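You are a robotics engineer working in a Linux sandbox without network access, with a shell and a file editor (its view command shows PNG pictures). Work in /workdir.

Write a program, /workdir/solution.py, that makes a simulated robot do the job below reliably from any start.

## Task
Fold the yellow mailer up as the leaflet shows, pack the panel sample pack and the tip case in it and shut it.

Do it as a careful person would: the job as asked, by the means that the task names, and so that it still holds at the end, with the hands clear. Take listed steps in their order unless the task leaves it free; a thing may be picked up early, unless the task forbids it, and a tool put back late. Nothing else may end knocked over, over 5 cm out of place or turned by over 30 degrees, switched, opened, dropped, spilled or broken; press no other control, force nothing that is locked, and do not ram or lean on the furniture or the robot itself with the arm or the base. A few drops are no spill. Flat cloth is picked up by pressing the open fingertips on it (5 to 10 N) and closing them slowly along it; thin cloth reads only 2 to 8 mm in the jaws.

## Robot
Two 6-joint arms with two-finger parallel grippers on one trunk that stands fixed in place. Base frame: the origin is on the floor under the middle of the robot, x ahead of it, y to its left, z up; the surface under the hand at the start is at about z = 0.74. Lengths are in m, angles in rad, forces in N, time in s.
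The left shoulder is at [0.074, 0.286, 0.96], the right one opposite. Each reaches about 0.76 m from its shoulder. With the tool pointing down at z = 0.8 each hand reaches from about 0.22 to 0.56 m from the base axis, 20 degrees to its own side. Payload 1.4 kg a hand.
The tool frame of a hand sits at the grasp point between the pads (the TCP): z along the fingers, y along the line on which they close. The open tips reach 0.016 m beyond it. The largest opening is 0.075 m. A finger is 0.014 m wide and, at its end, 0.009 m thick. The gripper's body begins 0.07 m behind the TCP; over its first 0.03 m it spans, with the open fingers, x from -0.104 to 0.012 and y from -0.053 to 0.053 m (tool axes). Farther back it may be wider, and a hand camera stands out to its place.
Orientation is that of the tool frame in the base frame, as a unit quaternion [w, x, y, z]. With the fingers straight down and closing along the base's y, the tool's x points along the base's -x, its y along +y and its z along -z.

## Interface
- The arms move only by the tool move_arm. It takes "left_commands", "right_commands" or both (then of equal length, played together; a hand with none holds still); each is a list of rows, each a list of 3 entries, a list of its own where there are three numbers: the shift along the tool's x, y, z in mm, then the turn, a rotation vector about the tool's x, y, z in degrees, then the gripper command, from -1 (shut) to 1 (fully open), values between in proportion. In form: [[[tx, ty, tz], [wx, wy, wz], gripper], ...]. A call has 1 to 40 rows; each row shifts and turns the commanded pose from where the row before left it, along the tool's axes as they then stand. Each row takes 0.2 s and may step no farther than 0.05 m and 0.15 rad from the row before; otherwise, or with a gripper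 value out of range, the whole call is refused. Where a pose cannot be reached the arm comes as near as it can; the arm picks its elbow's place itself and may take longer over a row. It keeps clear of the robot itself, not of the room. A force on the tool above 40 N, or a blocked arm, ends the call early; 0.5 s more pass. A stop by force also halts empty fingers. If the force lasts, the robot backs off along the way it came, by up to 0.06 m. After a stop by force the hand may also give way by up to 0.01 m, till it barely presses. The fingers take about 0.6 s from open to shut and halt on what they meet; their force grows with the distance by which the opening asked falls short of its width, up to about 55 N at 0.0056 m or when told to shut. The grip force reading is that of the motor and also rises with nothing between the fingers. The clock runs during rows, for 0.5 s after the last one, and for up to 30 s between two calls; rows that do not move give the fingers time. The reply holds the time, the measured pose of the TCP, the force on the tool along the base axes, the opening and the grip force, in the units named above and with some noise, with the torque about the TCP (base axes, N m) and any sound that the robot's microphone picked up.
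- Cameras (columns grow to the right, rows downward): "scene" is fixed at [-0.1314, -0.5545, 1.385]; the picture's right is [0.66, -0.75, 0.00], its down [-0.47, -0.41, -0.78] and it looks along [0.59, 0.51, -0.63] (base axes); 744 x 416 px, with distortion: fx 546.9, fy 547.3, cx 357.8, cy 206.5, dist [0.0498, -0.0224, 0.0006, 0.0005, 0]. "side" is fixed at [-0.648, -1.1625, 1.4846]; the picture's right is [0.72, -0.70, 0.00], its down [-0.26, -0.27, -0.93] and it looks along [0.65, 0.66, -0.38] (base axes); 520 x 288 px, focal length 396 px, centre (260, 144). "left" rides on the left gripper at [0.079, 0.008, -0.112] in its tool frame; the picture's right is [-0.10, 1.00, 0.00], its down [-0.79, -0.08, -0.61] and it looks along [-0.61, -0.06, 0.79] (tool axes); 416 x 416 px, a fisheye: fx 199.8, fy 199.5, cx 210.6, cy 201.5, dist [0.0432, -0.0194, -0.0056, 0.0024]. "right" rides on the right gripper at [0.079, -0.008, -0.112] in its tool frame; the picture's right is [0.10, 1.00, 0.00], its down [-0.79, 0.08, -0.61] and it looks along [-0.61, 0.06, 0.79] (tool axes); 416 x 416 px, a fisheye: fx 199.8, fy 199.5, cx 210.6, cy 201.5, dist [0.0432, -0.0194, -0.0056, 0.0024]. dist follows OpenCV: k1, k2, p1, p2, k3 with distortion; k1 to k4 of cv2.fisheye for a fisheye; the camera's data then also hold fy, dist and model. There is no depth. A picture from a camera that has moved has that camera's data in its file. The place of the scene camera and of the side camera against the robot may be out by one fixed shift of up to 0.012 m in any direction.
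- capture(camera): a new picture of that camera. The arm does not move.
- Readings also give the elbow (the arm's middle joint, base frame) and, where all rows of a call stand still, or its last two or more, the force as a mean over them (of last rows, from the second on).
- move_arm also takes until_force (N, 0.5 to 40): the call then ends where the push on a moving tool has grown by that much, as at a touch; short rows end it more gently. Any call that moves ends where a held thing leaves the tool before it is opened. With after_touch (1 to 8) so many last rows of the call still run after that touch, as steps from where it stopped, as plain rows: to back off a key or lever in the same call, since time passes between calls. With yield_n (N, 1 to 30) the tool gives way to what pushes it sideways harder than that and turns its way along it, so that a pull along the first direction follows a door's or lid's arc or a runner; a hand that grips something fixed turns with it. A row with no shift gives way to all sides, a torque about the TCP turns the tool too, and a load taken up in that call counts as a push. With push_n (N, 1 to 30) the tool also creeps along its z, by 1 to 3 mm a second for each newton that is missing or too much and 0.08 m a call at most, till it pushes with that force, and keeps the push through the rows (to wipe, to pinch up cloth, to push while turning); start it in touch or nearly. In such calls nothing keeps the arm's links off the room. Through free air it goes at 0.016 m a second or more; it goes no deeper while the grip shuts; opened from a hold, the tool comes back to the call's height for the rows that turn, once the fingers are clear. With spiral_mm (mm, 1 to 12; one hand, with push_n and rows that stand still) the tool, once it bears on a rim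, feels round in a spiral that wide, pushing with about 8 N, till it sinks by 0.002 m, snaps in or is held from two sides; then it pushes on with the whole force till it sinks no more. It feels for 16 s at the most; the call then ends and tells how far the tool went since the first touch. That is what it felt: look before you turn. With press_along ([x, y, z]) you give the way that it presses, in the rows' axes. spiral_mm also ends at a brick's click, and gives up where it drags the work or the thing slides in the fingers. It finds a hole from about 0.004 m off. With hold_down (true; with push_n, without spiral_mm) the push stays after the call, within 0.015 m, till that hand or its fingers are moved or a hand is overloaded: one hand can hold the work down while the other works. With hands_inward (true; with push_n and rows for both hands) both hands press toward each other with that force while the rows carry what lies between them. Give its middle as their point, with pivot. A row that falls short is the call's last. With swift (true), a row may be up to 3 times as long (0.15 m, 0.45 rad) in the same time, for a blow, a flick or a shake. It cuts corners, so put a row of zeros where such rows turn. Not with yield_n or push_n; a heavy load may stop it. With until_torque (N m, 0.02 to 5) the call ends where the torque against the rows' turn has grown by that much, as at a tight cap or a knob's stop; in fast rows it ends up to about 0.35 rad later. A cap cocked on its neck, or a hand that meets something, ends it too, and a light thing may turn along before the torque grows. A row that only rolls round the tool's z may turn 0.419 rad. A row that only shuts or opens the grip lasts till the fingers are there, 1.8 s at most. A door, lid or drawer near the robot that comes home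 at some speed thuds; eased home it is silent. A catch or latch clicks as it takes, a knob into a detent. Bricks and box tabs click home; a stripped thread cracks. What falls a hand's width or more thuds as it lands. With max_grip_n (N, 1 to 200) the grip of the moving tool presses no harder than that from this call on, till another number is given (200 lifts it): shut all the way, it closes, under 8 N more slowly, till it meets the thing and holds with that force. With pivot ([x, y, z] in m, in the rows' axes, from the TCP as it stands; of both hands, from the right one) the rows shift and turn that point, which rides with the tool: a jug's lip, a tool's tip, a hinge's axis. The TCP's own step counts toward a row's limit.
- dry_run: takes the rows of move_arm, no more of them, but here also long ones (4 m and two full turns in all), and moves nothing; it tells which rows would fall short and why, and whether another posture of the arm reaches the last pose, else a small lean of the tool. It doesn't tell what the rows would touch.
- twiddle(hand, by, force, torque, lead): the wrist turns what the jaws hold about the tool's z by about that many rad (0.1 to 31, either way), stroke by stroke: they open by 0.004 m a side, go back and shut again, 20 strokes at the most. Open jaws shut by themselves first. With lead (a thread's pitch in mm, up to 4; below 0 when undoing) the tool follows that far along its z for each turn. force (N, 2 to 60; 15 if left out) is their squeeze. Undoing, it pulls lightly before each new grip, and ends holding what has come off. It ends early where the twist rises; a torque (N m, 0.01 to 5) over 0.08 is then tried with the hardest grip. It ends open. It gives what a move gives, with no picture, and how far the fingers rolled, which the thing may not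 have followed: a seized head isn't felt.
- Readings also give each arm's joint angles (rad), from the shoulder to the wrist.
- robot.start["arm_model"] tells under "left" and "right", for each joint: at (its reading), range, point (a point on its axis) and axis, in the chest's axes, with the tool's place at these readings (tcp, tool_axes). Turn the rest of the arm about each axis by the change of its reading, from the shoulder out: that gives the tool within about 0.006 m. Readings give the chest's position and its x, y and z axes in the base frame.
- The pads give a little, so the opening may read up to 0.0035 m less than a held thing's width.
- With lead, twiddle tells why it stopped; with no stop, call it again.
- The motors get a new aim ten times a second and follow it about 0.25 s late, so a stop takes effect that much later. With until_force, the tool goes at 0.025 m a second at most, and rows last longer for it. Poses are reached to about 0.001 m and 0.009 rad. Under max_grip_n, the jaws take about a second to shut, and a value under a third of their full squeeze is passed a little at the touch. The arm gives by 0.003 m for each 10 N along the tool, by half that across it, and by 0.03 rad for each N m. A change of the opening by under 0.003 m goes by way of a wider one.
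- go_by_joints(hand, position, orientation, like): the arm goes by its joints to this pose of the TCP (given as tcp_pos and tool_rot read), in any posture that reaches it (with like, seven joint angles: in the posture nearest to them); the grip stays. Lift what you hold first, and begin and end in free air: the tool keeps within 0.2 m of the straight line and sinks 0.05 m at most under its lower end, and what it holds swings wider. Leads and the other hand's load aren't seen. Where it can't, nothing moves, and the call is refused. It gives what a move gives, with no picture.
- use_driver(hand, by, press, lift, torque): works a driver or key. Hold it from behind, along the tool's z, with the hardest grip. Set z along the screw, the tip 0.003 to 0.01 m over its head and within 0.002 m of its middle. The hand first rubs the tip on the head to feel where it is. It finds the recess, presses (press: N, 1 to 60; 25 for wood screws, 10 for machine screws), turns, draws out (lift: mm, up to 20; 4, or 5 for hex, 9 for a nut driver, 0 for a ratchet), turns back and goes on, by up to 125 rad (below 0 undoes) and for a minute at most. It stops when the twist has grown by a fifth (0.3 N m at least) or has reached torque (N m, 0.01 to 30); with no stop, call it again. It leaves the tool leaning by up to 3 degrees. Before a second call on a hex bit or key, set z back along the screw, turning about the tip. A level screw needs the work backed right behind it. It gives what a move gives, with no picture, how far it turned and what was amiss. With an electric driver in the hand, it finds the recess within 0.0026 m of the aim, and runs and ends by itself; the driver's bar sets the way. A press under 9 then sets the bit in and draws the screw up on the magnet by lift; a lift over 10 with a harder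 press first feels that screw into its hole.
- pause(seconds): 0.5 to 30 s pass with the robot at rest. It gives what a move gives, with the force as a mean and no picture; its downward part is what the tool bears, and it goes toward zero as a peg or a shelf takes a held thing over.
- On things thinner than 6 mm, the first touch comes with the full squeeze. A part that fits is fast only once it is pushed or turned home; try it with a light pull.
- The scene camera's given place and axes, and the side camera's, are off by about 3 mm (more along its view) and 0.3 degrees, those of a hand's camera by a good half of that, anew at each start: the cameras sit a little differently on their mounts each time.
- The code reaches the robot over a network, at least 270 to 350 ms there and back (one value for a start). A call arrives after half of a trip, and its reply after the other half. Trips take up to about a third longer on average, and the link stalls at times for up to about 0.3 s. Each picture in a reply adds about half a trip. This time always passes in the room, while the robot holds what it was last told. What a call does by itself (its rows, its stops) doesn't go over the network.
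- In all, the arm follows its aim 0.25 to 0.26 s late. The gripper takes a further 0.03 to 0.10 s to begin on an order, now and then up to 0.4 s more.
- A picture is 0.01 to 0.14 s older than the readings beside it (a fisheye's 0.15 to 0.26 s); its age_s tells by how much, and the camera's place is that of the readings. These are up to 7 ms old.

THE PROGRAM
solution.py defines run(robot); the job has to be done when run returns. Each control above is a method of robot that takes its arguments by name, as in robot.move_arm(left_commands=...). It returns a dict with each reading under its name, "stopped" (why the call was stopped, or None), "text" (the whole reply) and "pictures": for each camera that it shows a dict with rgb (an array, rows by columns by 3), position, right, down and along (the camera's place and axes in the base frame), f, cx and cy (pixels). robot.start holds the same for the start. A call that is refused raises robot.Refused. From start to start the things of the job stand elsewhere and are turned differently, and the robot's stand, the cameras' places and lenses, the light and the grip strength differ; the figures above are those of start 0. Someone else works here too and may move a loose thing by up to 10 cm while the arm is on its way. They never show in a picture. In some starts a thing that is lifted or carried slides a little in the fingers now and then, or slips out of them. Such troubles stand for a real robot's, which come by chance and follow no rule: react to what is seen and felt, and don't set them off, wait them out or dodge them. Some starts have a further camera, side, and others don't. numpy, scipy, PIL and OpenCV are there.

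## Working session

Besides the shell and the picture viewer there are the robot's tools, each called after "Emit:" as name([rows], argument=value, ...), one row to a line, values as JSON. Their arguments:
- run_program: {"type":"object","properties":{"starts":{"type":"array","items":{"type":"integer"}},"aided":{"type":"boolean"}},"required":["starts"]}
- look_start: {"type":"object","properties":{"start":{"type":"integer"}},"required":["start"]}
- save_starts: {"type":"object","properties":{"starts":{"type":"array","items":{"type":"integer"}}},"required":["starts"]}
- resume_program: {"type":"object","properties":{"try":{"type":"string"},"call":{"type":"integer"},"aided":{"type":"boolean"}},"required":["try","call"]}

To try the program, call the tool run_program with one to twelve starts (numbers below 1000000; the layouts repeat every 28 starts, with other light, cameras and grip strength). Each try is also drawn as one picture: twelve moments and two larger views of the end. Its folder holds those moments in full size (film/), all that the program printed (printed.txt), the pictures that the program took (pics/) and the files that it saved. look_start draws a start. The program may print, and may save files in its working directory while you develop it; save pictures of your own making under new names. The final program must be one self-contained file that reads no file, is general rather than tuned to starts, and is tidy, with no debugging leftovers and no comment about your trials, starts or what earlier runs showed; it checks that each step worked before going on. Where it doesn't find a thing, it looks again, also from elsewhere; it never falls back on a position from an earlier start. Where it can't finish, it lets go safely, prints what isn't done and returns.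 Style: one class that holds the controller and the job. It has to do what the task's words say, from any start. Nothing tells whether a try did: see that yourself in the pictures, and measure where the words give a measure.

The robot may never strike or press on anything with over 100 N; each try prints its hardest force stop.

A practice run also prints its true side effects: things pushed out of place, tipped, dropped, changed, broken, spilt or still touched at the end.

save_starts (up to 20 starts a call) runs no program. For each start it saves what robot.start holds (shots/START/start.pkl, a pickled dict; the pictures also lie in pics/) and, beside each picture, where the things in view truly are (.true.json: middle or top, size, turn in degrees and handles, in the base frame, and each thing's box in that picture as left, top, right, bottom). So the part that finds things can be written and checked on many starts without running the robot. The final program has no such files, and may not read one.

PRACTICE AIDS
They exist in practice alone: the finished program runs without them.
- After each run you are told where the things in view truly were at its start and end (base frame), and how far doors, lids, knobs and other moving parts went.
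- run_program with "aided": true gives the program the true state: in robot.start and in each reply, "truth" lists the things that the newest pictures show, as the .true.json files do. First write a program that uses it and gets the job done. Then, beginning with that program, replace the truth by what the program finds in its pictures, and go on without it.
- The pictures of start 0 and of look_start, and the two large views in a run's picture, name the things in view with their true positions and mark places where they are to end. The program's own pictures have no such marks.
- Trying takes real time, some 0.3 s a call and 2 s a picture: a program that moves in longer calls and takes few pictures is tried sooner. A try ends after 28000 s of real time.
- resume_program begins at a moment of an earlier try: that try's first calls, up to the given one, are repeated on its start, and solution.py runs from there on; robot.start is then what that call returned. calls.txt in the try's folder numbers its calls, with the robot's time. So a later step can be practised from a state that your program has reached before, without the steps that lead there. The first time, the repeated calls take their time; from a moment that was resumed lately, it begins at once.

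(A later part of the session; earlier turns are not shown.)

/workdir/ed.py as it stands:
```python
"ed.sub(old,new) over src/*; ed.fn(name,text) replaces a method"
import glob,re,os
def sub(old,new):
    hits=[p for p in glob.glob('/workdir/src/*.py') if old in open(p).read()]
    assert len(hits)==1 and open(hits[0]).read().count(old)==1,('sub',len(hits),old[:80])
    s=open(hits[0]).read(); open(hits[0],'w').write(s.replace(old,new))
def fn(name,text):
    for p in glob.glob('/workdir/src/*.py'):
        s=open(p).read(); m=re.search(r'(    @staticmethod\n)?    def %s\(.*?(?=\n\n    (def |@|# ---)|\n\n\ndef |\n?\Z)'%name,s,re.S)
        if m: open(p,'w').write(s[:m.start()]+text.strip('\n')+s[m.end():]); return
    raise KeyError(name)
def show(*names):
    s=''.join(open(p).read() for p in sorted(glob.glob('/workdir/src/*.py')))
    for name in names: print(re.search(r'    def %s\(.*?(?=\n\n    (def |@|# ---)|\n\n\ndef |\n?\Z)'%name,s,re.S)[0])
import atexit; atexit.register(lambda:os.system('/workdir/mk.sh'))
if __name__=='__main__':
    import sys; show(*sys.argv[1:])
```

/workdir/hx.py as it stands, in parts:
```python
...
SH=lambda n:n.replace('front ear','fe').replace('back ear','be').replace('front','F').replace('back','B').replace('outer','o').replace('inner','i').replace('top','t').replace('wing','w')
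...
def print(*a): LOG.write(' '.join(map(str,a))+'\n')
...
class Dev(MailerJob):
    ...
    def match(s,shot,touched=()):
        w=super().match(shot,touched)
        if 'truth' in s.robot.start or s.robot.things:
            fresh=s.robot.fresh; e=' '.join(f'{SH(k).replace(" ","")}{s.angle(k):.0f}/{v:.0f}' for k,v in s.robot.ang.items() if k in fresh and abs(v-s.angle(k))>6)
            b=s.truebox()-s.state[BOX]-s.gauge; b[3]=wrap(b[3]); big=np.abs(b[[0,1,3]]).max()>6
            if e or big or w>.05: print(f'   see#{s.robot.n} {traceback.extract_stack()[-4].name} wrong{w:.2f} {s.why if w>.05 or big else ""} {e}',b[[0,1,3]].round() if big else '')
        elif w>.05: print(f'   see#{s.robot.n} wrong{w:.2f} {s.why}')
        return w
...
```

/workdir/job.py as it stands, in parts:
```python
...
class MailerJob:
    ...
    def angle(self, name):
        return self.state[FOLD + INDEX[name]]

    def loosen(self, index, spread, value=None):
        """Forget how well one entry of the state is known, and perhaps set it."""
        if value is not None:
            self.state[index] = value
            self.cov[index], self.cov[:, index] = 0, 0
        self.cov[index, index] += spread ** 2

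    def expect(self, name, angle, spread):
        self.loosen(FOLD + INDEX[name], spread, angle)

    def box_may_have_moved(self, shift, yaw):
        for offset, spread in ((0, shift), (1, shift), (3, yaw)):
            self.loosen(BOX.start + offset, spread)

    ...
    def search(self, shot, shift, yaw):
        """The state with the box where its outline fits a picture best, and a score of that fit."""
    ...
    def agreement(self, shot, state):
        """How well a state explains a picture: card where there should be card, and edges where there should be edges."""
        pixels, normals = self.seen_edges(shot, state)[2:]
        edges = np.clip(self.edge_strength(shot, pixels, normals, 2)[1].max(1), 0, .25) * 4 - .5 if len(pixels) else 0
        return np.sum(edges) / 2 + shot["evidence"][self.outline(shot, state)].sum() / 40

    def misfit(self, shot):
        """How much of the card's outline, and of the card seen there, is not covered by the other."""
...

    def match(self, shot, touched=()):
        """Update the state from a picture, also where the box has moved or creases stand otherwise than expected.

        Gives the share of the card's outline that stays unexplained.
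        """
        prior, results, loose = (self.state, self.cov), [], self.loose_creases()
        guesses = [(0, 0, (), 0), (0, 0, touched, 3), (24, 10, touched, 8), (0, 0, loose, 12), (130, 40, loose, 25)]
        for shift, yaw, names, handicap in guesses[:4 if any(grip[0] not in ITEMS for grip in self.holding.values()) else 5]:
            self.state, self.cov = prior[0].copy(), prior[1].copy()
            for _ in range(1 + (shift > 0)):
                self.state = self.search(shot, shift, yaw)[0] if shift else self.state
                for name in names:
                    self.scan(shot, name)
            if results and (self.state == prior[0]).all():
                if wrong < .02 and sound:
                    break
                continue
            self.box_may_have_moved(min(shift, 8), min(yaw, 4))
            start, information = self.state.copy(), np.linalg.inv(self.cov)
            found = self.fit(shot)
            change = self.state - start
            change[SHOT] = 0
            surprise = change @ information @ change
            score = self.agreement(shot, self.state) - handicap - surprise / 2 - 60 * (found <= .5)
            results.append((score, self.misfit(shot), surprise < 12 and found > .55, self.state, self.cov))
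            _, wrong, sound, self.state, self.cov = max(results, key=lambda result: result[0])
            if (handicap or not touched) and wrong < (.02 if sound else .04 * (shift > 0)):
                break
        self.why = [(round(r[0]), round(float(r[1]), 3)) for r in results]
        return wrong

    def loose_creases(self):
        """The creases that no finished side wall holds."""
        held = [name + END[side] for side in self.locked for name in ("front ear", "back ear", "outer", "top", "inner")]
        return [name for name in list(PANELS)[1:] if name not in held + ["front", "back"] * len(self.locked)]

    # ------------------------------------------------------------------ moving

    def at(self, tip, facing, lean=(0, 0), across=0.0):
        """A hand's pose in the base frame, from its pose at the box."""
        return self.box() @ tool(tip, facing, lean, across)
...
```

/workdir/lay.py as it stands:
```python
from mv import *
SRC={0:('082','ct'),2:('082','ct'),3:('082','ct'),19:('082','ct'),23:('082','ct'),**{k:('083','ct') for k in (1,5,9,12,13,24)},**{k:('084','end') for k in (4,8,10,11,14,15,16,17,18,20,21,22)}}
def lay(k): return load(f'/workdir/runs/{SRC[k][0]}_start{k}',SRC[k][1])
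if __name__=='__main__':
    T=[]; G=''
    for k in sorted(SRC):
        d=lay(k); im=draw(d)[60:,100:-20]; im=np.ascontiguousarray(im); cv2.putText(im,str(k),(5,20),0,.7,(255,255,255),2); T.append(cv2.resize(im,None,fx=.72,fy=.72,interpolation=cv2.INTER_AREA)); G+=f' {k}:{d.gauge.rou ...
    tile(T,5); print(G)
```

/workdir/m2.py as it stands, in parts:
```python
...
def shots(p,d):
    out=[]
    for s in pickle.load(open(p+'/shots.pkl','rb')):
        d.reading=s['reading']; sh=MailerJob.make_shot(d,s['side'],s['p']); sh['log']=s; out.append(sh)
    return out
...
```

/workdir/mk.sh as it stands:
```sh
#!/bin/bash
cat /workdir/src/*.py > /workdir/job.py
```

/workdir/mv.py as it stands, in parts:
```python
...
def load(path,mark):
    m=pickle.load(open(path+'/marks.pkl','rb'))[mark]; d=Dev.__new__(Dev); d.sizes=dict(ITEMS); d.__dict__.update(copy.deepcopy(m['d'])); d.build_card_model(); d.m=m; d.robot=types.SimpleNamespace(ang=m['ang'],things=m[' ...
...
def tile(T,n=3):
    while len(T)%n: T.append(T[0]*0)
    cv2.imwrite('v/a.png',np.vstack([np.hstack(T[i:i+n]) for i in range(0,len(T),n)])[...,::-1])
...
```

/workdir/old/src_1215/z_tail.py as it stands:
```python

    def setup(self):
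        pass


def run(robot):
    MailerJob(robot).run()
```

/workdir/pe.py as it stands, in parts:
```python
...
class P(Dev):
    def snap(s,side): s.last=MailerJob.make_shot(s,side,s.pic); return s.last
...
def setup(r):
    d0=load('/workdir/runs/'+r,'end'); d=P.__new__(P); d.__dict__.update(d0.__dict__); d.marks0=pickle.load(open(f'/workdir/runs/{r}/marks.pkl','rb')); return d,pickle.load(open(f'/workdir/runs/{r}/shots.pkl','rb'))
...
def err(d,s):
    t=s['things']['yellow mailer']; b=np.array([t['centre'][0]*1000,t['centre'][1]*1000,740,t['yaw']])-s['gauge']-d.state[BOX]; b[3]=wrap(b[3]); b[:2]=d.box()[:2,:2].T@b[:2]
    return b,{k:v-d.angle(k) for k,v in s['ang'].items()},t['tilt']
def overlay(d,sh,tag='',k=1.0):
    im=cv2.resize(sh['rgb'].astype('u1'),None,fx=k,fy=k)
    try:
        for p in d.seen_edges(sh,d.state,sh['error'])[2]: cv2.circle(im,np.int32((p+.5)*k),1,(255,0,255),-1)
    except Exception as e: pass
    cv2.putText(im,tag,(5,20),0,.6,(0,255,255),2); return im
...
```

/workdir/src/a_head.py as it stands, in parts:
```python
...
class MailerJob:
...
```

```bash
cd /workdir && cat src/g_pack.py src/z_tail.py
```

```text
    # ------------------------------------------------------------------ the items

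    def item_grips(self, name, plain):
        """Poses of a hand that takes an item, in the item's frame, and how awkward they are. Plain ones fit into the box."""
        reach = self.sizes[name][0] / 2 - 14
        ways = (lattice((0, 180), 0, (-6, 2, 10, 18), 0) if plain else
                lattice((0, 180), reach * np.array([0, -.4, .4, 1]), np.arange(-15, 46, 7.5), (-14, -7, 0, 7, 14))).reshape(-1, 4)
        return (np.array([planar(0, 0, 0, flip) @ tool((offset, 0, 7), 0, (lean, across)) for flip, offset, lean, across in ways]),
                np.abs(ways[:, 1:]) @ (.15, .08, .5))

    def best_grip(self, name, plain, *skip, hands=HAND):
        """The best way to take an item where it lies: room, hand and grip."""
        grips, awkward = self.item_grips(name, plain)
        poses, choices = self.items[name] @ grips, []
        for side in hands:
            room = np.minimum.reduce([self.ease(side, poses), self.ease(side, raised(poses, 50)) + 6,
                                      2 * self.hand_room(side, poses, self.sizes[name][1] + 20, name, *skip) + 2])
            best = np.argmax(np.minimum(room, 22) - awkward - 20 * (room < 2))
            choices.append((min(room[best], 22) - awkward[best] - 20 * (room[best] < 2), side, room[best], grips[best]))
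        _, side, room, grip = max(choices)
        return room, side, grip

    def spot_merit(self, name, poses, busy):
        """How well an item would lie at each pose: out of the way, on the table and easy to take."""
        outline = apply(poses, lattice((-.5, 0, .5), (-.5, .5), 0).reshape(-1, 3) * self.sizes[name])
        merit = np.minimum.reduce([self.mapped(busy, outline) - 15, self.mapped(self.support, outline) - 5,
                                   self.room(outline) - 8, self.item_room(outline, name) - 22]).min(-1)
        likely = merit > -60
        reach = [self.ease(side, poses[likely] @ grip) for side in HAND for grip in self.item_grips(name, True)[0]]
        merit[likely] = np.minimum(merit[likely], 2 * np.max(reach, 0) - 16)
        return merit

    def distances(self, points):
        """A map of the distance to the nearest of some points."""
        free = np.ones(MAP_SIZE[::-1], bool)
        cells = np.clip(np.rint((points.reshape(-1, 3)[:, :2] - MAP_CORNER) / MAP_STEP), 0, np.array(MAP_SIZE) - 1).astype(int)
        free[cells[:, 1], cells[:, 0]] = False
        taken = ndimage.binary_closing(~free, iterations=4) | ~free
        return (ndimage.distance_transform_edt(~taken) - ndimage.distance_transform_edt(taken)) * MAP_STEP

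    def find_items(self):
        """Look over the whole table for items whose place is not known."""
        for side, pose in self.viewpoints():
            if set(ITEMS) <= set(self.items) | self.packed:
                return
            self.park(-side)
            self.travel(side, pose, 75)
            self.note_items([self.snap(side)])
        if not set(ITEMS) <= set(self.items) | self.packed:
            raise Mishap("an item is not in sight")

    def sight_item(self, side, name):
        """Correct an item's place from a new picture. Gives how far it was off."""
        before = self.items.pop(name)
        found = self.find_item(self.snap(side), name, before)
        if not found:
            raise Mishap(f"the {name} is not where it was")
        _, pose, self.sizes[name] = found
        self.items[name] = pose @ planar(0, 0, 0, 180 * (abs(wrap(heading(pose) - heading(before))) > 90))
        return self.apart(before, self.items[name])

    def pick(self, name, side, grip):
        self.park(-side)
        self.let_go(side)
        self.travel(side, raised(self.items[name] @ grip @ frame(place=(0, 0, -50)), 20), min(self.sizes[name][1] + 26, 75))
        if self.sight_item(side, name) > 30:
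            raise Mishap(f"the {name} has moved")
        goal = self.items[name] @ grip
        self.move(side, raised(goal, 25), goal)
        self.settle(side, goal, 1.5)
        self.stay(side, 7, 0, max_grip_n=30)
        self.holding[side] = name, goal
        self.note("picked", side)
        self.check_hold(side)
        self.move(side, raised(goal, 45))
        self.check_hold(side)

    def check_hold(self, side):
        if not self.holds(side):
            raise Mishap(f"the {self.holding[side][0]} is not in the {HAND[side]} hand")

    def holds(self, side):
        return -7 < self.width(side) - self.sizes[self.holding[side][0]][1] < 5

    def set_down(self, side, goal, back, spread):
        """Lower the item in hand to a pose, open the jaws by `spread` and draw them back."""
        name = self.holding[side][0]
        self.move(side, goal @ frame(place=(0, 0, -20)), step=12)
        self.settle(side, goal @ frame(place=(0, 0, -20)), 1.5)
        self.move(side, goal, step=6)
        self.note("down", side)
        del self.holding[side]
        self.stay(side, 4, self.sizes[name][1] + spread, max_grip_n=200)
        self.rebase(side)
        self.move(side, self.true_pose(side) @ frame(place=(0, 0, -back)), step=15)

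    def stage(self, name, busy):
        """Put an item where it is out of the way and easy to take. Tells whether it was moved."""
        if self.moves[name] > 3:
            return False
        self.moves[name] += 1
        if self.best_grip(name, False)[0] < 3:
            self.rake(name)
            return True
        places = lattice(np.arange(200, 620, 15), np.arange(-480, 320, 15), self.state[BOX][2], np.arange(0, 360, 20)).reshape(-1, 4)
        spots, plans = planar(*places[(self.mapped(busy, places) > 20) & (self.mapped(self.support, places) > 15)].T), []
        merits = self.spot_merit(name, spots, busy)
        spots, merits = spots[merits > 0], merits[merits > 0]
        merits = (np.minimum(merits, 20) + np.minimum(self.mapped(busy, spots[:, :3, 3]), 130) / 6
                  - np.linalg.norm(spots[:, :3, 3] - self.items[name][:3, 3], axis=1) / 50)
        for side in HAND:
            room, _, grip = self.best_grip(name, False, hands=[side])
            order = np.argsort(-merits)[:3000 * (room >= 3)]
            for index in order[self.ease(side, spots[order] @ grip) > 6][:200]:
                if self.hand_room(side, spots[index] @ grip, self.sizes[name][1] + 16, name) > 4:
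                    plans.append((merits[index] + min(room, 10), side, grip, spots[index]))
                    break
        if plans:
            self.note("stage %s %.0f %s" % (name, max(plans)[0], max(plans)[3][:2, 3]))
            _, side, grip, spot = max(plans)
            self.pick(name, side, grip)
            self.travel(side, raised(spot @ grip, 50))
            self.check_hold(side)
            self.items[name] = spot
            self.set_down(side, raised(spot @ grip, 1), 60, 16)
            self.sight_item(side, name)
        return bool(plans)

    def rake(self, name):
        """Push an item that cannot be taken to where it can."""
        size, grips = np.array(self.sizes[name]), self.item_grips(name, True)[0]
        rim = np.vstack([lattice(np.linspace(-.8, .8, 5), (-1, 1), 0).reshape(-1, 3), [(-1, 0, 0), (1, 0, 0)]])
        merit = lambda poses: 4 * np.minimum(np.max([self.ease(side, poses[:, None] @ grips) for side in HAND], (0, 2)), 12)
        side = self.nudge(self.items[name], rim * size / 2, np.trunc(rim), (0, 0, 0), np.hypot(*size[:2]) / 3.5, merit, size[2])
        self.sight_item(side, name)

    def inside(self, pose, name):
        """Whether an item at that pose lies on the box's floor, within its walls."""
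        corners = apply(inverse(self.box()) @ pose, lattice((-.5, .5), (-.5, .5), 0).reshape(-1, 3) * self.sizes[name])
        return bool((np.abs(corners[:, :2]) < (86, 59)).all())

    def pack(self, name):
        self.find_items()
        if self.inside(self.items[name], name):
            return self.packed.add(name)
        room, side, grip = self.best_grip(name, True, "mailer")
        if room < 3:
            room, side, grip = self.best_grip(name, False, "mailer")
        pose = self.items[name] @ grip
        hand = apply(pose, np.vstack(self.hand_parts(side, 60)))
        self.bring("pack", side, avoid=np.vstack([hand, np.linspace(*self.linkage(side, pose)[1:], 6) - 30 * UP]))
        for side in HAND:
            self.park(side)
        room, side, grip = self.best_grip(name, True)
        if room < 3 and self.stage(name, self.distances(apply(self.box(), self.footprint(1))) - 70):
            return
        tip, tilt = BERTHS[name]
        berths = frame(turn((np.radians(tilt), 0, 0)), tip) @ planar(0, 0, -7, (0, 180)) @ grip
        berth = berths[np.argmax(np.minimum(*[self.ease(side, self.box() @ berths @ frame(place=(0, 0, -back))) for back in (0, 90)]))]
        self.pick(name, side, grip)
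        self.rise(side, 100)
        self.approach(side, self.box() @ berth @ frame(place=(0, 0, -92)), 0)
        self.check_hold(side)
        self.items[name] = self.box() @ planar(tip[0], tip[1], CARD, 0)
        self.set_down(side, self.box() @ berth, 105, 8)
        self.stay(side, 3, 75)
        self.watch(side)
        self.sight_item(side, name)
        self.note("packed %s" % (inverse(self.box()) @ self.items[name])[:2, 3].round())
        if self.inside(self.items[name], name):
            self.packed.add(name)

    # ------------------------------------------------------------------ the job

    def explore(self):
        """Find everything and learn the arms' errors, which counts only if the blank has lain still meanwhile."""
        shots, first = self.survey()
        shots += self.calibrate()
        side = first["side"]
        self.park(-side)
        self.travel(side, self.corrected(side, first["joints"], first["torques"], self.state))
        if self.apart(*(self.box(self.search(shot, 130, 40)[0]) for shot in (first, self.snap(side)))) > 12:
            raise Mishap("the mailer has moved")
        self.note_items(shots)
        self.map_table(shots)
        self.cov -= self.cov[:, BOX] @ np.linalg.solve(self.cov[BOX, BOX] + .1 * np.eye(4), self.cov[BOX])
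        self.explored = True

    def recover(self, look=True):
        """After a mishap, get both hands clear and see how things stand."""
        for side in sorted(HAND, key=lambda side: side in self.holding):
            if side not in self.holding and self.where(side)[2] < 215:
                self.holding[side] = "card" if self.opening[side] < self.width(side) - 1 else "pin", side
            for action in (self.let_go, self.park):
                with contextlib.suppress(Mishap):
                    action(side)
        if self.explored and look:
            with contextlib.suppress(Mishap):
                self.overlook()

    def steps(self):
        """The job: what each step is called, whether it is done, and how to do it."""
        bent = lambda name, angle: lambda: self.angle(name) > angle
        yield "finding the mailer", lambda: self.explored, self.explore
        yield "raising the front wall", bent("front", 27), self.raise_front
        yield "folding the back wall", bent("back", 52), self.crease_back
        yield "folding the front wall", bent("front", 70), self.crease_front
        for side in (-1, 1):
            for wall in ("back", "front"):
                yield f"folding the {HAND[side]} {wall} ear", bent(f"{wall} ear{END[side]}", 76), partial(self.fold_ear, side, wall)
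        for side in (1, -1):
            yield f"rolling the {HAND[side]} wall", partial(self.locked.__contains__, side), partial(self.roll_side, side)
        for name in ITEMS:
            yield f"packing the {name}", partial(self.packed.__contains__, name), partial(self.pack, name)
        yield "folding the right wing", bent("wing+", 88), partial(self.fold_wing, 1)
        yield "folding the tuck flap", bent("tuck", 45), self.fold_tuck
        yield "folding the left wing", bent("wing-", 88), partial(self.fold_wing, -1)
        yield "shutting the lid", lambda: self.lid_slope() < 12, self.shut_lid

    def achieve(self, what, done, action, tries=9):
        """Work at a step till it is seen to be done."""
        for _ in range(tries):
            if done():
                return True
            try:
                action()
            except Mishap as mishap:
                print(f"While {what}: {mishap}.")
                self.recover()
        return done()

    def run(self):
        steps = list(self.steps())
        while steps and self.achieve(*steps[0]):
            steps.pop(0)
        self.recover(look=False)
        print("Not done: " + ", ".join(step[0] for step in steps) if steps else "The mailer is folded, packed and shut.")


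def run(robot):
    MailerJob(robot).run()
```

```bash
cd /workdir && cat mock.py t2.py pe.py lg.sh && ls runs | tail -15 && grep "^==" runs/085_start0/log.txt
```

```text
"dry run of the whole job with perfect moves: mock.py RUNDIR MARK [start] [until]"
from hx import *
class Mock:
    def __init__(s,d): s.d=d; s.n=0; s.things={}; s.ang={}; s.pose={k:d.forward(k,d.joints(k)) for k in HAND}
    def move_arm(s,left_commands=None,right_commands=None,**kw):
        d=s.d; side=-1 if left_commands else 1; r=dict(d.reading); r['stopped']=None; r['text']='click'; r={k:v for k,v in r.items() if 'reach' not in k}; s.n+=1; worst=0
        q=d.joints(side); s.pose[side]=d.command[side]
        rows=left_commands or right_commands
        for t,w,g in rows:
            assert np.linalg.norm(t)<=50 and np.radians(np.linalg.norm(w))<=.15,(t,w)
        q,miss=d.posture(side,d.command[side],0)
        if miss>2: r['text']+=' short by %.3f m and 0 rad'%(miss/1000); print('  short',side,round(miss),[f.name for f in traceback.extract_stack()[-6:-2]])
        full=np.array(r[HAND[side]+'_joint angles'],float); full[JOINTS]=q; r[HAND[side]+'_joint angles']=full
        st=[f for f in traceback.extract_stack()]; names=[f.name for f in st]
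        h=d.holding.get(side,(None,))[0]; w=2.7
        if 'grip_wall' in names or h=='wall': w=9
        if 'lever_front' in names: w=55
        if 'pick' in names: w=ITEMS[s.item][1]
        if h in ITEMS: w=ITEMS[h][1]
        r[HAND[side]+'_gripper_width']=max(d.opening[side],w)/1000; return r
    def pause(s,seconds): return s.d.reading
class M(Dev):
    def look(s,side,t=()): return 0
    def overlook(s,first=1): [s.let_go(k) for k in HAND]; print('   overlook room',[round(s.vantage(k,215,(0,45,-45))[1]) for k in HAND])
    def sight_item(s,side,name): return 0
    def pick(s,name,*a): s.robot.item=name; super().pick(name,*a)
    def nudge(s,pose,points,normals,middle,gyration,worth,height=0):
        side=super().nudge(pose,points,normals,middle,gyration,worth,height)
        tip=apply(inverse(pose)@s.true_pose(side),(0,0,TIP)); i=np.linalg.norm((points-46*normals-tip)[:,:2],axis=1).argmin()
        push,arm=-48*normals[i],points[i]-middle; spin=np.cross(arm,push)[2]/(gyration**2+arm@arm); end=pose@planar(*(points[i]+push),np.degrees(spin))@planar(*-points[i],0)
        print('    nudge',side,'item' if height else 'box',points[i][:2].round(),round(worth(pose[None])[0]),round(worth(end[None])[0]))
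        if height: s.items[[k for k,v in s.items.items() if v is pose][0]]=end
        else: s.set_box(end)
        return side
    def note(s,tag='',side=None,*a):
        if not side: print('   ',tag,'cpu%.0f'%time.process_time())
    hist=[]
    def mark(s,n):
        LOG.write(n+' ')
        if n in ('rfw','fbw','ffw','flfe','frfe','rlw','ptc','psp','ftf','flw','sl','end'): s.hist.append((s.state.copy(),dict(s.items)))
    def tell(s,*a): pass
    def save(s): pass
    def carry(s,side,way): print('    carry',side,s.holding[side],way[-1].round()); super().carry(side,way)
if __name__=='__main__':
    m=pickle.load(open(f'runs/{sys.argv[1]}/marks.pkl','rb'))[sys.argv[2]]; d=M.__new__(M); d.__dict__.update(dict(locked=set(),moves=dict.fromkeys(ITEMS,0),clicks=0,holding={},packed=set(),explored=True,sizes=dict(ITEMS))); d.__dict__.update(m['d']); d.build_card_model(); d.robot=Mock(d)
    d.go(*sys.argv[3:])
    from mv import draw,tile
    T=[]
    for st,it in d.hist: d.state,d.items=st,it; T.append(draw(d))
    tile(T[:12],4)
from mock import *
import mock,hx
from lay import SRC
from mv import draw,tile
for k in map(int,sys.argv[2:]):
    m=pickle.load(open(f'runs/{SRC[k][0]}_start{k}/marks.pkl','rb'))[SRC[k][1]]; d=M.__new__(M); d.__dict__.update(dict(locked=set(),moves=dict.fromkeys(ITEMS,0),clicks=0,holding={},packed=set(),explored=True,sizes=dict(ITEMS))); d.__dict__.update(m['d']); d.build_card_model(); d.robot=Mock(d)
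    print('\nLAYOUT',k); d.go(None,sys.argv[1])
"offline test of look on recorded shots: pe.py RUNDIR.. [-n call ...]"
from mv import *
class P(Dev):
    def snap(s,side): s.last=MailerJob.make_shot(s,side,s.pic); return s.last
    def mark(s,*a): pass
def setup(r):
    d0=load('/workdir/runs/'+r,'end'); d=P.__new__(P); d.__dict__.update(d0.__dict__); d.marks0=pickle.load(open(f'/workdir/runs/{r}/marks.pkl','rb')); return d,pickle.load(open(f'/workdir/runs/{r}/shots.pkl','rb'))
def put(d,s):
    d.locked={k for k in HAND if s['ang'].get('top'+END[k],0)>80}
    d.reading,d.state,d.cov,d.mounts,d.holding,d.items,d.pic=s['reading'],s['state'].copy(),s['cov'].copy(),copy.deepcopy(s['mounts']),dict(s['holding']),dict(s['items']),s['p']
    if not hasattr(d,'c0'):
        c=d.marks0['ct']['d']['cov']; d.c0=c-c[:,BOX]@np.linalg.solve(c[BOX,BOX],c[BOX])
    d.cov[:60]=0; d.cov[:,:60]=0; d.cov[:60,:60]=d.c0[:60,:60]; d.cov[68]=0; d.cov[:,68]=0; d.cov[68,68]=.5
    d.touched=[k for k in PANELS if d.cov[FOLD+INDEX[k],FOLD+INDEX[k]]>9]
    for k in d.loose_creases(): d.loosen(FOLD+INDEX[k],2)
def err(d,s):
    t=s['things']['yellow mailer']; b=np.array([t['centre'][0]*1000,t['centre'][1]*1000,740,t['yaw']])-s['gauge']-d.state[BOX]; b[3]=wrap(b[3]); b[:2]=d.box()[:2,:2].T@b[:2]
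    return b,{k:v-d.angle(k) for k,v in s['ang'].items()},t['tilt']
def overlay(d,sh,tag='',k=1.0):
    im=cv2.resize(sh['rgb'].astype('u1'),None,fx=k,fy=k)
    try:
        for p in d.seen_edges(sh,d.state,sh['error'])[2]: cv2.circle(im,np.int32((p+.5)*k),1,(255,0,255),-1)
    except Exception as e: pass
    cv2.putText(im,tag,(5,20),0,.6,(0,255,255),2); return im
rng=np.random.default_rng(1)
def disturb(d):
    m=os.environ.get('D')
    if m=='box': d.state[BOX]+=np.r_[rng.uniform(10,100)*polar(rng.uniform(0,360)),0,rng.uniform(-20,20)]
    if m=='ang':
        for k in d.touched: d.state[FOLD+INDEX[k]]+=rng.choice([-1,1])*rng.uniform(15,60)
if __name__=='__main__':
    a=sys.argv[1:]; ns=[]
    if '-n' in a: ns=list(map(int,a[a.index('-n')+1:])); a=a[:a.index('-n')]
    T=[]
    for r in a:
        d,S=setup(r); bad=tot=0; t0=time.process_time()
        for s in S:
            if 'look' not in s['by'] or (ns and s['n'] not in ns): continue
            put(d,s); disturb(d); b0,a0,_=err(d,s); q=MailerJob.look(d,s['side'],d.touched); b,an,tl=err(d,s); tot+=1
            sd={k:np.sqrt(d.cov[FOLD+INDEX[k],FOLD+INDEX[k]]) for k in an}
            off={k:v for k,v in an.items() if abs(v)>5 and (abs(v)>9 or sd[k]<3)}
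            if ns: T.append(overlay(d,d.last,str(s['n'])))
            if off or np.hypot(*b[:2])>6 or abs(b[3])>2.5 or q>.08 or ns:
                bad+=1; by=[x for x in s['by'] if x not in('look','watch','snap','act','achieve','run','go','take')]
                print(s['n'],by[-1],d.why,'box %.0f,%.0f,%.0f'%tuple(b[[0,1,3]]),'(%.0f,%.0f,%.0f)'%tuple(b0[[0,1,3]]),f'tilt{tl}'*(tl>2),*['%s %.0f(%.0f)'%(SH(k).replace(' ',''),v,a0[k]) for k,v in off.items()])
        print(r,bad,'of',tot,'cpu %.1f'%((time.process_time()-t0)/tot))
    if ns: tile(T,4)
#!/bin/bash
# lg.sh RUNDIR [from [to]] : a run's log
d=/workdir/runs/$1; [ -d $d ] || d=$(ls -d $d* | tail -1); f=$d/log.txt
sed -n "/== ${2:-[a-z]}/,/== ${3:-zzz} /p" $f | grep -v "^!! Not" | grep -v "${X:-zzzz}" | sed 's/ dB-\?0,-\?0,-\?0//; s/ (the readings.*//; s/stopped in row/row/; s/the force on the tool passed its limit at/force/; s/; the commanded pose.*//; s/ (1 is at the shoulder)//; s/ wrong0.00//; s/ cpu [0-9]* wall/ w/; s/^!! While [^:]*:/!!/' | grep -v "^ end #[0-9]* *$" | cut -c1-${W:-125}
084_start22
084_start4
084_start8
085_start0
085_start1
085_start11
085_start13
085_start17
085_start19
085_start2
085_start21
085_start23
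085_start24
085_start4
085_start9
== fm call 0 t 0 cpu 1 wall 1
== rfw call 47 t 118 cpu 43 wall 287
== rfw2 call 68 t 164 cpu 46 wall 332
== rfw3 call 89 t 208 cpu 58 wall 408
== rfw4 call 110 t 252 cpu 62 wall 462
== rfw5 call 132 t 302 cpu 84 wall 621
== fbw call 148 t 351 cpu 88 wall 668
== ffw call 243 t 614 cpu 169 wall 1075
== flbe call 262 t 674 cpu 176 wall 1131
== flfe call 296 t 757 cpu 196 wall 1245
== frbe call 306 t 794 cpu 210 wall 1295
== frfe call 350 t 899 cpu 240 wall 1437
== rrw call 360 t 925 cpu 243 wall 1470
== rrw2 call 410 t 1060 cpu 307 wall 1665
== rlw call 479 t 1200 cpu 331 wall 1823
== ptc call 534 t 1317 cpu 353 wall 1975
== psp call 561 t 1378 cpu 363 wall 2036
== psp2 call 600 t 1489 cpu 405 wall 2197
== frw call 600 t 1489 cpu 405 wall 2197
== ftf call 633 t 1553 cpu 415 wall 2333
== ftf2 call 671 t 1642 cpu 435 wall 2509
== flw call 703 t 1737 cpu 468 wall 2657
== flw2 call 717 t 1768 cpu 474 wall 2683
== flw3 call 734 t 1810 cpu 488 wall 2733
== flw4 call 751 t 1853 cpu 500 wall 2776
== end call 771 t 1900 cpu 509 wall 2817
```

```bash
cd /workdir && export MALLOC_TRIM_THRESHOLD_=1000000000 MALLOC_MMAP_THRESHOLD_=1000000000 OPENBLAS_NUM_THREADS=1 && cat > pe2.py <<'E'
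"replay the recorded looks exactly: pe2.py RUNDIR.. [-n call ...]"
from mv import *
from pe import P,setup,err,overlay
def put(d,s):
    d.locked={k for k in HAND if s['ang'].get('top'+END[k],0)>80 and s['ang'].get('inner'+END[k],0)<100}
    d.reading,d.state,d.cov,d.mounts,d.holding,d.items,d.pic=s['reading'],s['state'].copy(),s['cov'].copy(),copy.deepcopy(s['mounts']),dict(s['holding']),dict(s['items']),s['p']
    d.touched=[k for k in PANELS if d.cov[FOLD+INDEX[k],FOLD+INDEX[k]]>(8.9 if 'watch' in s['by'] else 1e9)]
if __name__=='__main__':
    a=sys.argv[1:]; ns=[]
    if '-n' in a: ns=list(map(int,a[a.index('-n')+1:])); a=a[:a.index('-n')]
    T=[]
    for r in a:
        d,S=setup(r); bad=tot=0; t0=time.process_time()
        for s in S:
            if not ('look' in s['by'] or 'overlook' in s['by']) or (ns and s['n'] not in ns): continue
            put(d,s); b0,a0,_=err(d,s)
            if 'overlook' in s['by'][-2:]:
                d.box_may_have_moved(5,3)
                for k in d.loose_creases(): d.loosen(FOLD+INDEX[k],4 if d.angle(k)>15 else 1)
                d.touched=d.loose_creases()
            q=MailerJob.match(d,d.snap(s['side']),d.touched); b,an,tl=err(d,s); tot+=1
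            sd={k:np.sqrt(d.cov[FOLD+INDEX[k],FOLD+INDEX[k]]) for k in an}
            off={k:v for k,v in an.items() if abs(v)>7 and k in s['fresh'] and abs(v)>abs(a0[k])*.5}
            if ns: T.append(overlay(d,d.last,str(s['n'])))
            if off or np.hypot(*b[:2])>6 or abs(b[3])>2.5 or q>.08 or ns:
                bad+=1; by=[x for x in s['by'] if x not in('look','watch','snap','act','achieve','run','go','take')]
                if not os.environ.get('Q'): print(s['n'],by[-1],d.why,'box %.0f,%.0f,%.0f'%tuple(b[[0,1,3]]),'(%.0f,%.0f,%.0f)'%tuple(b0[[0,1,3]]),f'tilt{tl}'*(tl>2),*['%s %.0f(%.0f)'%(SH(k).replace(' ',''),v,a0[k]) for k,v in off.items()])
        print(r,bad,'of',tot,'cpu %.2f'%((time.process_time()-t0)/tot))
    if ns: tile(T,4)
E
(python3 -m cProfile -o /tmp/p1.prof t2.py sl 9 > /tmp/t2.out 2>&1 &) ; Q=1 python3 -m cProfile -o /tmp/p2.prof pe2.py 085_start21; sleep 5; python3 -c "
import pstats
pstats.Stats('/tmp/p2.prof').sort_stats('cumtime').print_stats(32)" | cut -c1-150 | tail -36
```

```text
Still running in the background as job /tmp/bash_jobs.1000/7a44ed6b9394 (pid 2104).
```

```bash
cd /workdir && sleep 20; tail -3 /tmp/t2.out | cut -c1-200; python3 -c "
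import pstats
pstats.Stats('/tmp/p1.prof').sort_stats('cumtime').print_stats(45)" | cut -c1-150 | tail -44; which gcc cc clang; python3 -c "import numba" 
```

```text
!! Not done: shutting the lid
Not done: shutting the lid
end  fm:0 rfw:2 fbw:1 ffw:1 flbe:1 flfe:1 frbe:1 frfe:1 rrw:1 rlw:1 ptc:2 psp:1 frw:1 ftf:1 flw:1 sl:1
        1    0.000    0.000   82.353   82.353 /workdir/job.py:1953(run)
       16    0.000    0.000   82.211    5.138 /workdir/hx.py:90(achieve)
       16    0.000    0.000   82.210    5.138 /workdir/job.py:1941(achieve)
       17    0.000    0.000   82.210    4.836 /workdir/hx.py:96(act)
       14    0.006    0.000   51.969    3.712 /workdir/job.py:1307(bring)
       17    0.220    0.013   43.516    2.560 /workdir/job.py:950(route)
        1    0.001    0.001   24.497   24.497 /workdir/job.py:1440(crease_back)
      208    3.583    0.017   19.801    0.095 /workdir/job.py:871(item_room)
       52    0.022    0.000   17.972    0.346 /workdir/job.py:723(travel)
       56    1.402    0.025   17.863    0.319 /workdir/job.py:939(fitness)
       54    0.000    0.000   17.807    0.330 /workdir/job.py:1309(<lambda>)
     1003    2.330    0.002   17.568    0.018 /workdir/job.py:879(ease)
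        3    0.001    0.000   17.249    5.750 /workdir/job.py:1863(pack)
        4    0.000    0.000   16.127    4.032 /workdir/job.py:1510(fold_ear)
    21594    4.468    0.000   15.476    0.001 /workdir/job.py:244(chain)
    85829   14.706    0.000   14.706    0.000 {method 'reduce' of 'numpy.ufunc' objects}
       99    0.314    0.003   12.360    0.125 /workdir/job.py:710(sweep)
       32    0.001    0.000   11.369    0.355 /workdir/job.py:1121(approach)
     3083    4.793    0.002   11.078    0.004 /workdir/job.py:863(room)
      644    0.048    0.000   11.057    0.017 /workdir/job.py:649(aim)
    14724    0.096    0.000   10.267    0.001 /workdir/job.py:254(forward)
   149975    5.709    0.000   10.213    0.000 /workdir/job.py:90(turn)
      172    0.004    0.000   10.103    0.059 /workdir/job.py:704(move)
     8732    9.742    0.001    9.867    0.001 /workdir/job.py:114(apply)
      172    0.034    0.000    8.734    0.051 /workdir/job.py:691(line)
     2426    0.584    0.000    8.098    0.003 /workdir/job.py:257(solve)
     3066    0.009    0.000    7.429    0.002 {method 'max' of 'numpy.ndarray' objects}
        2    0.000    0.000    6.962    3.481 /workdir/job.py:1626(fold_wing)
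       19    0.000    0.000    6.919    0.364 /workdir/job.py:1162(take)
        2    0.001    0.000    6.897    3.448 /workdir/job.py:1548(roll_side)
     3144    3.072    0.001    6.330    0.002 /workdir/job.py:860(mapped)
     3495    2.419    0.001    5.412    0.002 /workdir/job.py:209(linkage)
       36    0.001    0.000    5.383    0.150 /workdir/job.py:750(park)
        1    0.003    0.003    4.637    4.637 /workdir/job.py:1818(stage)
        6    0.004    0.001    4.627    0.771 /workdir/job.py:1521(push_ear)
    12479    1.412    0.000    4.597    0.000 /workdir/job.py:100(turn_vector)
     1138    0.028    0.000    3.913    0.003 /workdir/job.py:646(posture)
      174    1.132    0.007    3.731    0.021 /workdir/job.py:900(hand_room)
     3144    2.199    0.001    3.258    0.001 /workdir/job.py:423(lookup)
        1    0.000    0.000    3.227    3.227 /workdir/job.py:1649(fold_tuck)

which: no gcc in (/usr/local/sbin:/usr/local/bin:/usr/sbin:/usr/bin:/sbin:/bin)
which: no cc in (/usr/local/sbin:/usr/local/bin:/usr/sbin:/usr/bin:/sbin:/bin)
which: no clang in (/usr/local/sbin:/usr/local/bin:/usr/sbin:/usr/bin:/sbin:/bin)
Traceback (most recent call last):
  File "<string>", line 1, in <module>
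    import numba
ModuleNotFoundError: No module named 'numba'
```

```bash
ps aux --sort=-%cpu | head -5 | cut -c1-200; free -m; cat /tmp/bash_jobs.1000/7a44ed6b9394/stdout | tail; ls -la /workdir/runs/085_start21/
```

```text
USER       PID %CPU %MEM    VSZ   RSS TTY      STAT START   TIME COMMAND
root         1  0.8  0.3  67896 13396 ?        S<Ll 16:17   0:38 /process_api --firecracker-init --addr 0.0.0.0:2024 --max-ws-buffer-size 32768 --block-local-connections --log-vsock-port 5002 --contro
root      1642  0.4  0.0      0     0 ?        I    16:36   0:17 [kdamond.0]
               total        used        free      shared  buff/cache   available
Mem:            3987         558        3348          13         303        3429
Swap:              0           0           0
total 129104
drwxr-xr-x   4 agent agent     4096 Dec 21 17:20 .
drwxr-xr-x 127 agent agent     4096 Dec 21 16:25 ..
-rw-r--r--   1 agent agent    19233 Jan  1  1970 calls.txt
drwxr-xr-x   2 agent agent     4096 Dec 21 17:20 film
-rw-r--r--   1 agent agent  1303805 Jan  1  1970 film.png
-rw-r--r--   1 agent agent    18344 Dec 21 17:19 log.txt
-rw-r--r--   1 agent agent 33619378 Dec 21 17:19 marks.pkl
drwxr-xr-x   2 agent agent    24576 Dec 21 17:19 pics
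-rw-r--r--   1 agent agent      770 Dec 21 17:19 printed.txt
-rw-r--r--   1 agent agent 97178251 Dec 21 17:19 shots.pkl
-rw-r--r--   1 agent agent      188 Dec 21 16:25 solution.py
```

```bash
cd /workdir && sed -i 's/ | column.*//' prof.sh && ./prof.sh /tmp/p2.prof 28 | tail -12;  ./prof.sh /tmp/p1.prof 36 | tail -16; grep room /tmp/t2.out | cut -c1-100 | tail -12
```

```text
33518 17.134 54.049 job.py:360(first_hit) 	15568 5.549 27.286 job.py:596(outline) 
33521 4.526 24.862 job.py:342(panel_at) 	67309 13.611 23.841 job.py:430(lookup) 
41666 0.418 19.954 job.py:537(view) 	194 1.866 17.784 job.py:564(fit) 
41846 0.659 17.450 job.py:412(camera) 	42728 0.351 16.278 job.py:293(corrected) 
43988 6.610 12.692 job.py:248(chain) 	42854 0.233 12.649 job.py:258(forward) 
172160/138642 7.300 10.579 job.py:114(apply) 	201927 8.680 10.230 job.py:432(<genexpr>) 
161563 9.133 9.133 {method 'reduce'	69644 9.111 9.111 job.py:420(project) 
126 0.003 8.904 pe.py:4(snap) 	126 0.486 8.901 job.py:392(make_shot) 
51910 6.071 8.745 job.py:356(folded) 	33712 6.571 8.716 job.py:346(panel_frames) 
390420 0.655 6.451 job.py:95(turn) 	16732 2.633 5.975 job.py:499(edge_strength) 
390420 5.158 5.158 {Rodrigues} 	194 0.443 4.774 job.py:611(misfit) 
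    	    
17 0.000 20.183 hx.py:96(act) 	14 0.005 10.137 job.py:1349(bring) 
19 0.159 6.119 job.py:992(route) 	52 0.015 5.225 job.py:748(travel) 
3 0.001 5.027 job.py:1902(pack) 	1387/1023 0.721 4.528 job.py:916(ease) 
654 0.028 4.460 job.py:673(aim) 	1 0.000 3.951 job.py:1479(crease_back) 
13724 1.925 3.787 job.py:248(chain) 	58 0.053 3.661 job.py:978(fitness) 
56 0.001 3.594 job.py:1351(<lambda>) 	172 0.003 3.568 job.py:728(move) 
4 0.000 3.415 job.py:1549(fold_ear) 	32 0.001 3.396 job.py:1163(approach) 
2465 0.393 3.174 job.py:261(solve) 	172 0.016 3.031 job.py:715(line) 
19 0.000 2.947 job.py:1204(take) 	102 0.032 2.922 job.py:734(sweep) 
177 0.936 2.609 job.py:939(hand_room) 	2 0.001 2.547 job.py:1587(roll_side) 
2846 0.924 2.336 job.py:213(linkage) 	2 0.000 2.028 job.py:1665(fold_wing) 
33178 1.983 1.983 {method 'reduce'	1157 0.007 1.859 job.py:670(posture) 
38 0.001 1.768 job.py:775(park) 	154 0.006 1.712 job.py:754(<lambda>) 
6363 0.023 1.694 job.py:258(forward) 	4074 0.702 1.659 job.py:900(room) 
205 0.397 1.543 job.py:891(least) 	11887 0.475 1.445 /numpy/_core/numeric.py:1556(cross) 
    	    
    room ears 7 [335. -38. 744. -78.] cpu9
    room roll 13 [ 395. -118.  744.  -88.] cpu10
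rlw     room roll 29 [ 395. -118.  744.  -88.] cpu11
    room pack 22 [ 380.   22.  744. -138.] cpu13
ptc2     room pack 25 [ 380.   22.  744. -138.] cpu15
    room pack 25 [ 335.  -78.  744. -148.] cpu16
    room wing 30 [ 365.  -78.  744. -128.] cpu18
    room tuck 32 [ 380. -118.  744.  -78.] cpu18
   overlook room [-32, 7]
flw     room wing 38 [ 380. -118.  744.  -78.] cpu19
sl     room shut 20 [ 380. -118.  744.  -78.] cpu20
   overlook room [11, 7]
```

```bash
cd /workdir && cat > /tmp/e.py <<'E'
from ed import *
fn('scan','''
    def scan(self, shot, name, expected):
        """Try a crease at every angle, and take one that explains the picture so much better that it outweighs the surprise."""
        angles, scores, state = np.r_[self.angle(name), -21:130:7], [], self.state.copy()
        for state[FOLD + INDEX[name]] in angles:
            scores.append(self.agreement(shot, state) - abs(state[FOLD + INDEX[name]] - expected) / 5)
        if max(scores) > scores[0] + 3:
            return angles[np.argmax(scores)]
''')
fn('match','''
    def match(self, shot, touched=()):
        """Update the state from a picture, also where the box has moved or touched creases stand otherwise than expected.

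        Gives the share of the card's outline that stays unexplained.
        """
        prior, results = (self.state, self.cov), []

        def attempt(place, shift, yaw, angles):
            self.state, self.cov = prior[0].copy(), prior[1].copy()
            self.state[BOX] = place
            self.box_may_have_moved(min(shift, 8), min(yaw, 4))
            for name, angle in angles.items():
                self.expect(name, angle, 6)
            start, information = self.state.copy(), np.linalg.inv(self.cov)
            found = self.fit(shot)
            change = self.state - start
            change[SHOT] = 0
            surprise = change @ information @ change
            handicap = shift / 5 + np.abs(start - prior[0])[FOLD:].sum() / 5 + surprise / 2 + 60 * (found <= .5)
            results.append((self.agreement(shot, self.state) - handicap, self.misfit(shot), surprise < 12 and found > .55, self.state, self.cov))

        held = any(grip[0] not in ITEMS for grip in self.holding.values())
        for shift, yaw in ((0, 0), (24, 10), (130, 40))[:3 - held]:
            self.state = prior[0]
            place = self.search(shot, shift, yaw)[0][BOX] if shift else prior[0][BOX]
            attempt(place, shift, yaw, {})
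            angles = {}
            for name in touched:
                angle = self.scan(shot, name, prior[0][FOLD + INDEX[name]])
                if angle is not None:
                    angles[name] = self.state[FOLD + INDEX[name]] = angle
            if angles:
                attempt(place, shift, yaw, angles)
            _, wrong, sound, self.state, self.cov = max(results, key=lambda result: result[0])
            if wrong < (.02 if sound else .04 * (shift > 0)):
                break
        self.why = [(round(r[0]), round(float(r[1]), 3)) for r in results]
        return wrong
''')
sub('''angles[name] = self.state[FOLD + INDEX[name]] = angle''','''self.state = self.state.copy()
                    angles[name] = self.state[FOLD + INDEX[name]] = angle''')
E
python3 /tmp/e.py; cat > pe2.py <<'E'
"replay the recorded looks in sequence: pe2.py RUNDIR.. [-n call ...]"
from mv import *
from pe import P,err,overlay
def loads(p):
    f=open(p,'rb'); o=[]
    try:
        while 1: x=pickle.load(f); o+=x if isinstance(x,list) else [x]
    except Exception: return o
def setup(r):
    d0=load('/workdir/runs/'+r,'rfw'); d=P.__new__(P); d.__dict__.update(d0.__dict__); return d,loads(f'/workdir/runs/{r}/shots.pkl')
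def put(d,s,last):
    d.locked={k for k in HAND if s['ang'].get('top'+END[k],0)>80 and s['ang'].get('inner'+END[k],0)<100}
    d.reading,d.state,d.cov,d.mounts,d.holding,d.items,d.pic=s['reading'],s['state'].copy(),s['cov'].astype(float),copy.deepcopy(s['mounts']),dict(s['holding']),dict(s['items']),s['p']
    fresh=[k for k in list(PANELS)[1:] if np.count_nonzero(d.cov[FOLD+INDEX[k]])==1 and d.cov[FOLD+INDEX[k],FOLD+INDEX[k]]>3.9]
    d.touched=fresh
    for k in list(PANELS)[1:]:
        if k not in fresh and last is not None and not os.environ.get('R'): d.state[FOLD+INDEX[k]]=last[FOLD+INDEX[k]]
if __name__=='__main__':
    a=sys.argv[1:]; ns=[]
    if '-n' in a: ns=list(map(int,a[a.index('-n')+1:])); a=a[:a.index('-n')]
    T=[]
    for r in a:
        d,S=setup(r); bad=tot=0; t0=time.process_time(); last=None; seen={}
        for s in S:
            if not ('look' in s['by'] or 'overlook' in s['by']) or (ns and s['n']>max(ns)): continue
            if ns and os.environ.get('R') and s['n'] not in ns: continue
            put(d,s,last); b0,a0,_=err(d,s)
            if 'overlook' in s['by'][-2:]:
                d.box_may_have_moved(5,3)
                for k in d.loose_creases(): d.loosen(FOLD+INDEX[k],4 if d.angle(k)>15 else 1)
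                d.touched=d.loose_creases()
            q=MailerJob.match(d,d.snap(s['side']),d.touched); b,an,tl=err(d,s); tot+=1; last=d.state.copy()
            off={k:v for k,v in an.items() if abs(v)>8 and k in s['fresh'] and abs(v-seen.get(k,0))>5}; seen.update({k:v for k,v in an.items() if k in s['fresh']})
            if s['n'] in ns: T.append(overlay(d,d.last,str(s['n'])))
            if (off or np.hypot(*b[:2])>7 or abs(b[3])>3 or q>.1) and not ns or s['n'] in ns:
                bad+=1; by=[x for x in s['by'] if x not in('look','watch','snap','act','achieve','run','go','take')]
                if not os.environ.get('Q'): print(s['n'],by[-1][:9],'%.2f'%q,d.why if ns else '','box %.0f,%.0f,%.0f'%tuple(b[[0,1,3]])+' (%.0f,%.0f,%.0f)'%tuple(b0[[0,1,3]]) if np.hypot(*b[:2])>5 or abs(b[3])>2.5 else '',f'tilt{tl}'*(tl>2),*['%s %.0f>%.0f/%.0f'%(SH(k).replace(' ',''),s['ang'][k]-a0[k],d.angle(k),s['ang'][k]) for k,v in off.items()])
        print(r,bad,'of',tot,'cpu %.2f'%((time.process_time()-t0)/max(tot,1)))
    if ns: tile(T,4)
E
export MALLOC_TRIM_THRESHOLD_=1000000000 MALLOC_MMAP_THRESHOLD_=1000000000 OPENBLAS_NUM_THREADS=1
(timeout 400 python3 pe2.py 085_start0 085_start9 > /tmp/a.out 2>&1 &) ; timeout 400 python3 pe2.py 085_start21 2>&1 | cut -c1-110; sleep 15; cut -c1-110 /tmp/a.out
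```

```text
365 placed 0.00   tilt10 F 82>98/81 B 68>54/67
792 let_go 0.06    tuck 61>61/33
795 overlook 0.00    lid -3>-14/-1
797 approach 0.00    tuck 61>47/34 w+ 97>97/86
821 let_go 0.00    w+ 97>109/85
845 shut_lid 0.05    tuck 95>100/-34
868 shut_lid 0.04    w+ 109>99/89
085_start21 7 of 126 cpu 0.79
```

```bash
cd /workdir && sleep 45; cut -c1-110 /tmp/a.out; export MALLOC_TRIM_THRESHOLD_=1000000000 MALLOC_MMAP_THRESHOLD_=1000000000 OPENBLAS_NUM_THREADS=1; (timeout 400 python3 pe2.py 085_start{1,13,19} > /tmp/a.out 2>&1 &) ; timeout 400 python3 pe2.py 085_start{23,24,2} 2>&1 | cut -c1-110; sleep 5; cut -c1-110 /tmp/a.out
```

```text
129 let_go 0.00    F 22>25/44
340 push_ear 0.00    be+ 42>42/33
386 trim_back 0.02    fe+ 112>112/92
413 let_go 0.01    t+ -22>-21/-0
443 approach 0.00    i+ 25>24/-0
668 let_go 0.02    tuck 61>61/34
700 let_go 0.05    tuck 61>61/36
726 let_go 0.04  box 2,-7,0 (-2,-0,0) 
743 let_go 0.04  box 1,-7,0 (-2,0,0) 
085_start0 9 of 112 cpu 0.56
247 placed 0.00   tilt10 F 82>91/81
288 crease_fr 0.01    fe- -12>-17/-38 fe+ -12>-2/-38
299 grip_upri 0.05    F 84>66/84
596 let_go 0.05    tuck 61>61/41
610 let_go 0.06  box 1,-7,1 (-0,-3,0)  w+ 99>98/85
664 let_go 0.01  box -0,-8,-0 (-0,-2,-0) 
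085_start9 6 of 96 cpu 0.71
085_start23 0 of 16 cpu 0.99
085_start24 0 of 17 cpu 0.96
085_start2 0 of 21 cpu 1.54
085_start1 0 of 20 cpu 1.12
Traceback (most recent call last):
  File "/workdir/pe2.py", line 23, in <module>
    d,S=setup(r); bad=tot=0; t0=time.process_time(); last=None; seen={}
        ~~~~~^^^
  File "/workdir/pe2.py", line 10, in setup
    d0=load('/workdir/runs/'+r,'rfw'); d=P.__new__(P); d.__dict__.update(d0.__dict__); return d,loads(f'/workd
  File "/workdir/mv.py", line 4, in load
    m=pickle.load(open(path+'/marks.pkl','rb'))[mark]; d=Dev.__new__(Dev); d.sizes=dict(ITEMS); d.__dict__.upd
                  ~~~~^^^^^^^^^^^^^^^^^^^^^^^^
FileNotFoundError: [Errno 2] No such file or directory: '/workdir/runs/085_start13/marks.pkl'
```

```bash
cd /workdir; export MALLOC_TRIM_THRESHOLD_=1000000000 MALLOC_MMAP_THRESHOLD_=1000000000 OPENBLAS_NUM_THREADS=1; R=1 python3 pe2.py 085_start0 -n 129 386 413 668 | cut -c1-200; cp v/m.png /tmp/m1.png; R=1 python3 pe2.py 085_start9 -n 247 288 299 610 | cut -c1-200; python3 -c "
import cv2,numpy as np
a=cv2.imread('/tmp/m1.png');b=cv2.imread('v/m.png');cv2.imwrite('v/m.png',np.vstack([a,b]))"
```

```text
129 let_go 0.00 [(817, 0.101), (1025, 0.0)]   F 23>25/44
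386 trim_back 0.02 [(1077, 0.023), (1073, 0.022)]   fe+ 112>112/92 fe- -2>-2/92
413 let_go 0.01 [(745, 0.01)]   fe+ 105>105/90 t+ -11>-10/-0 fe- 80>80/92
668 let_go 0.02 [(203, 0.019)]   tuck 61>61/34
085_start0 4 of 4 cpu 0.52
247 placed 0.00 [(1117, 0.031), (1159, 0.001)]  tilt10 F 82>91/81 B 68>59/69
288 crease_fr 0.01 [(809, 0.011)]   fe- -12>-17/-38 fe+ -12>-2/-38
299 grip_upri 0.00 [(1324, 0.0)]  
610 let_go 0.04 [(102, 0.044), (98, 0.044)] box 1,-7,1 (-0,-3,0)  w+ 99>98/85 tuck 123>124/41
085_start9 4 of 4 cpu 0.71
```

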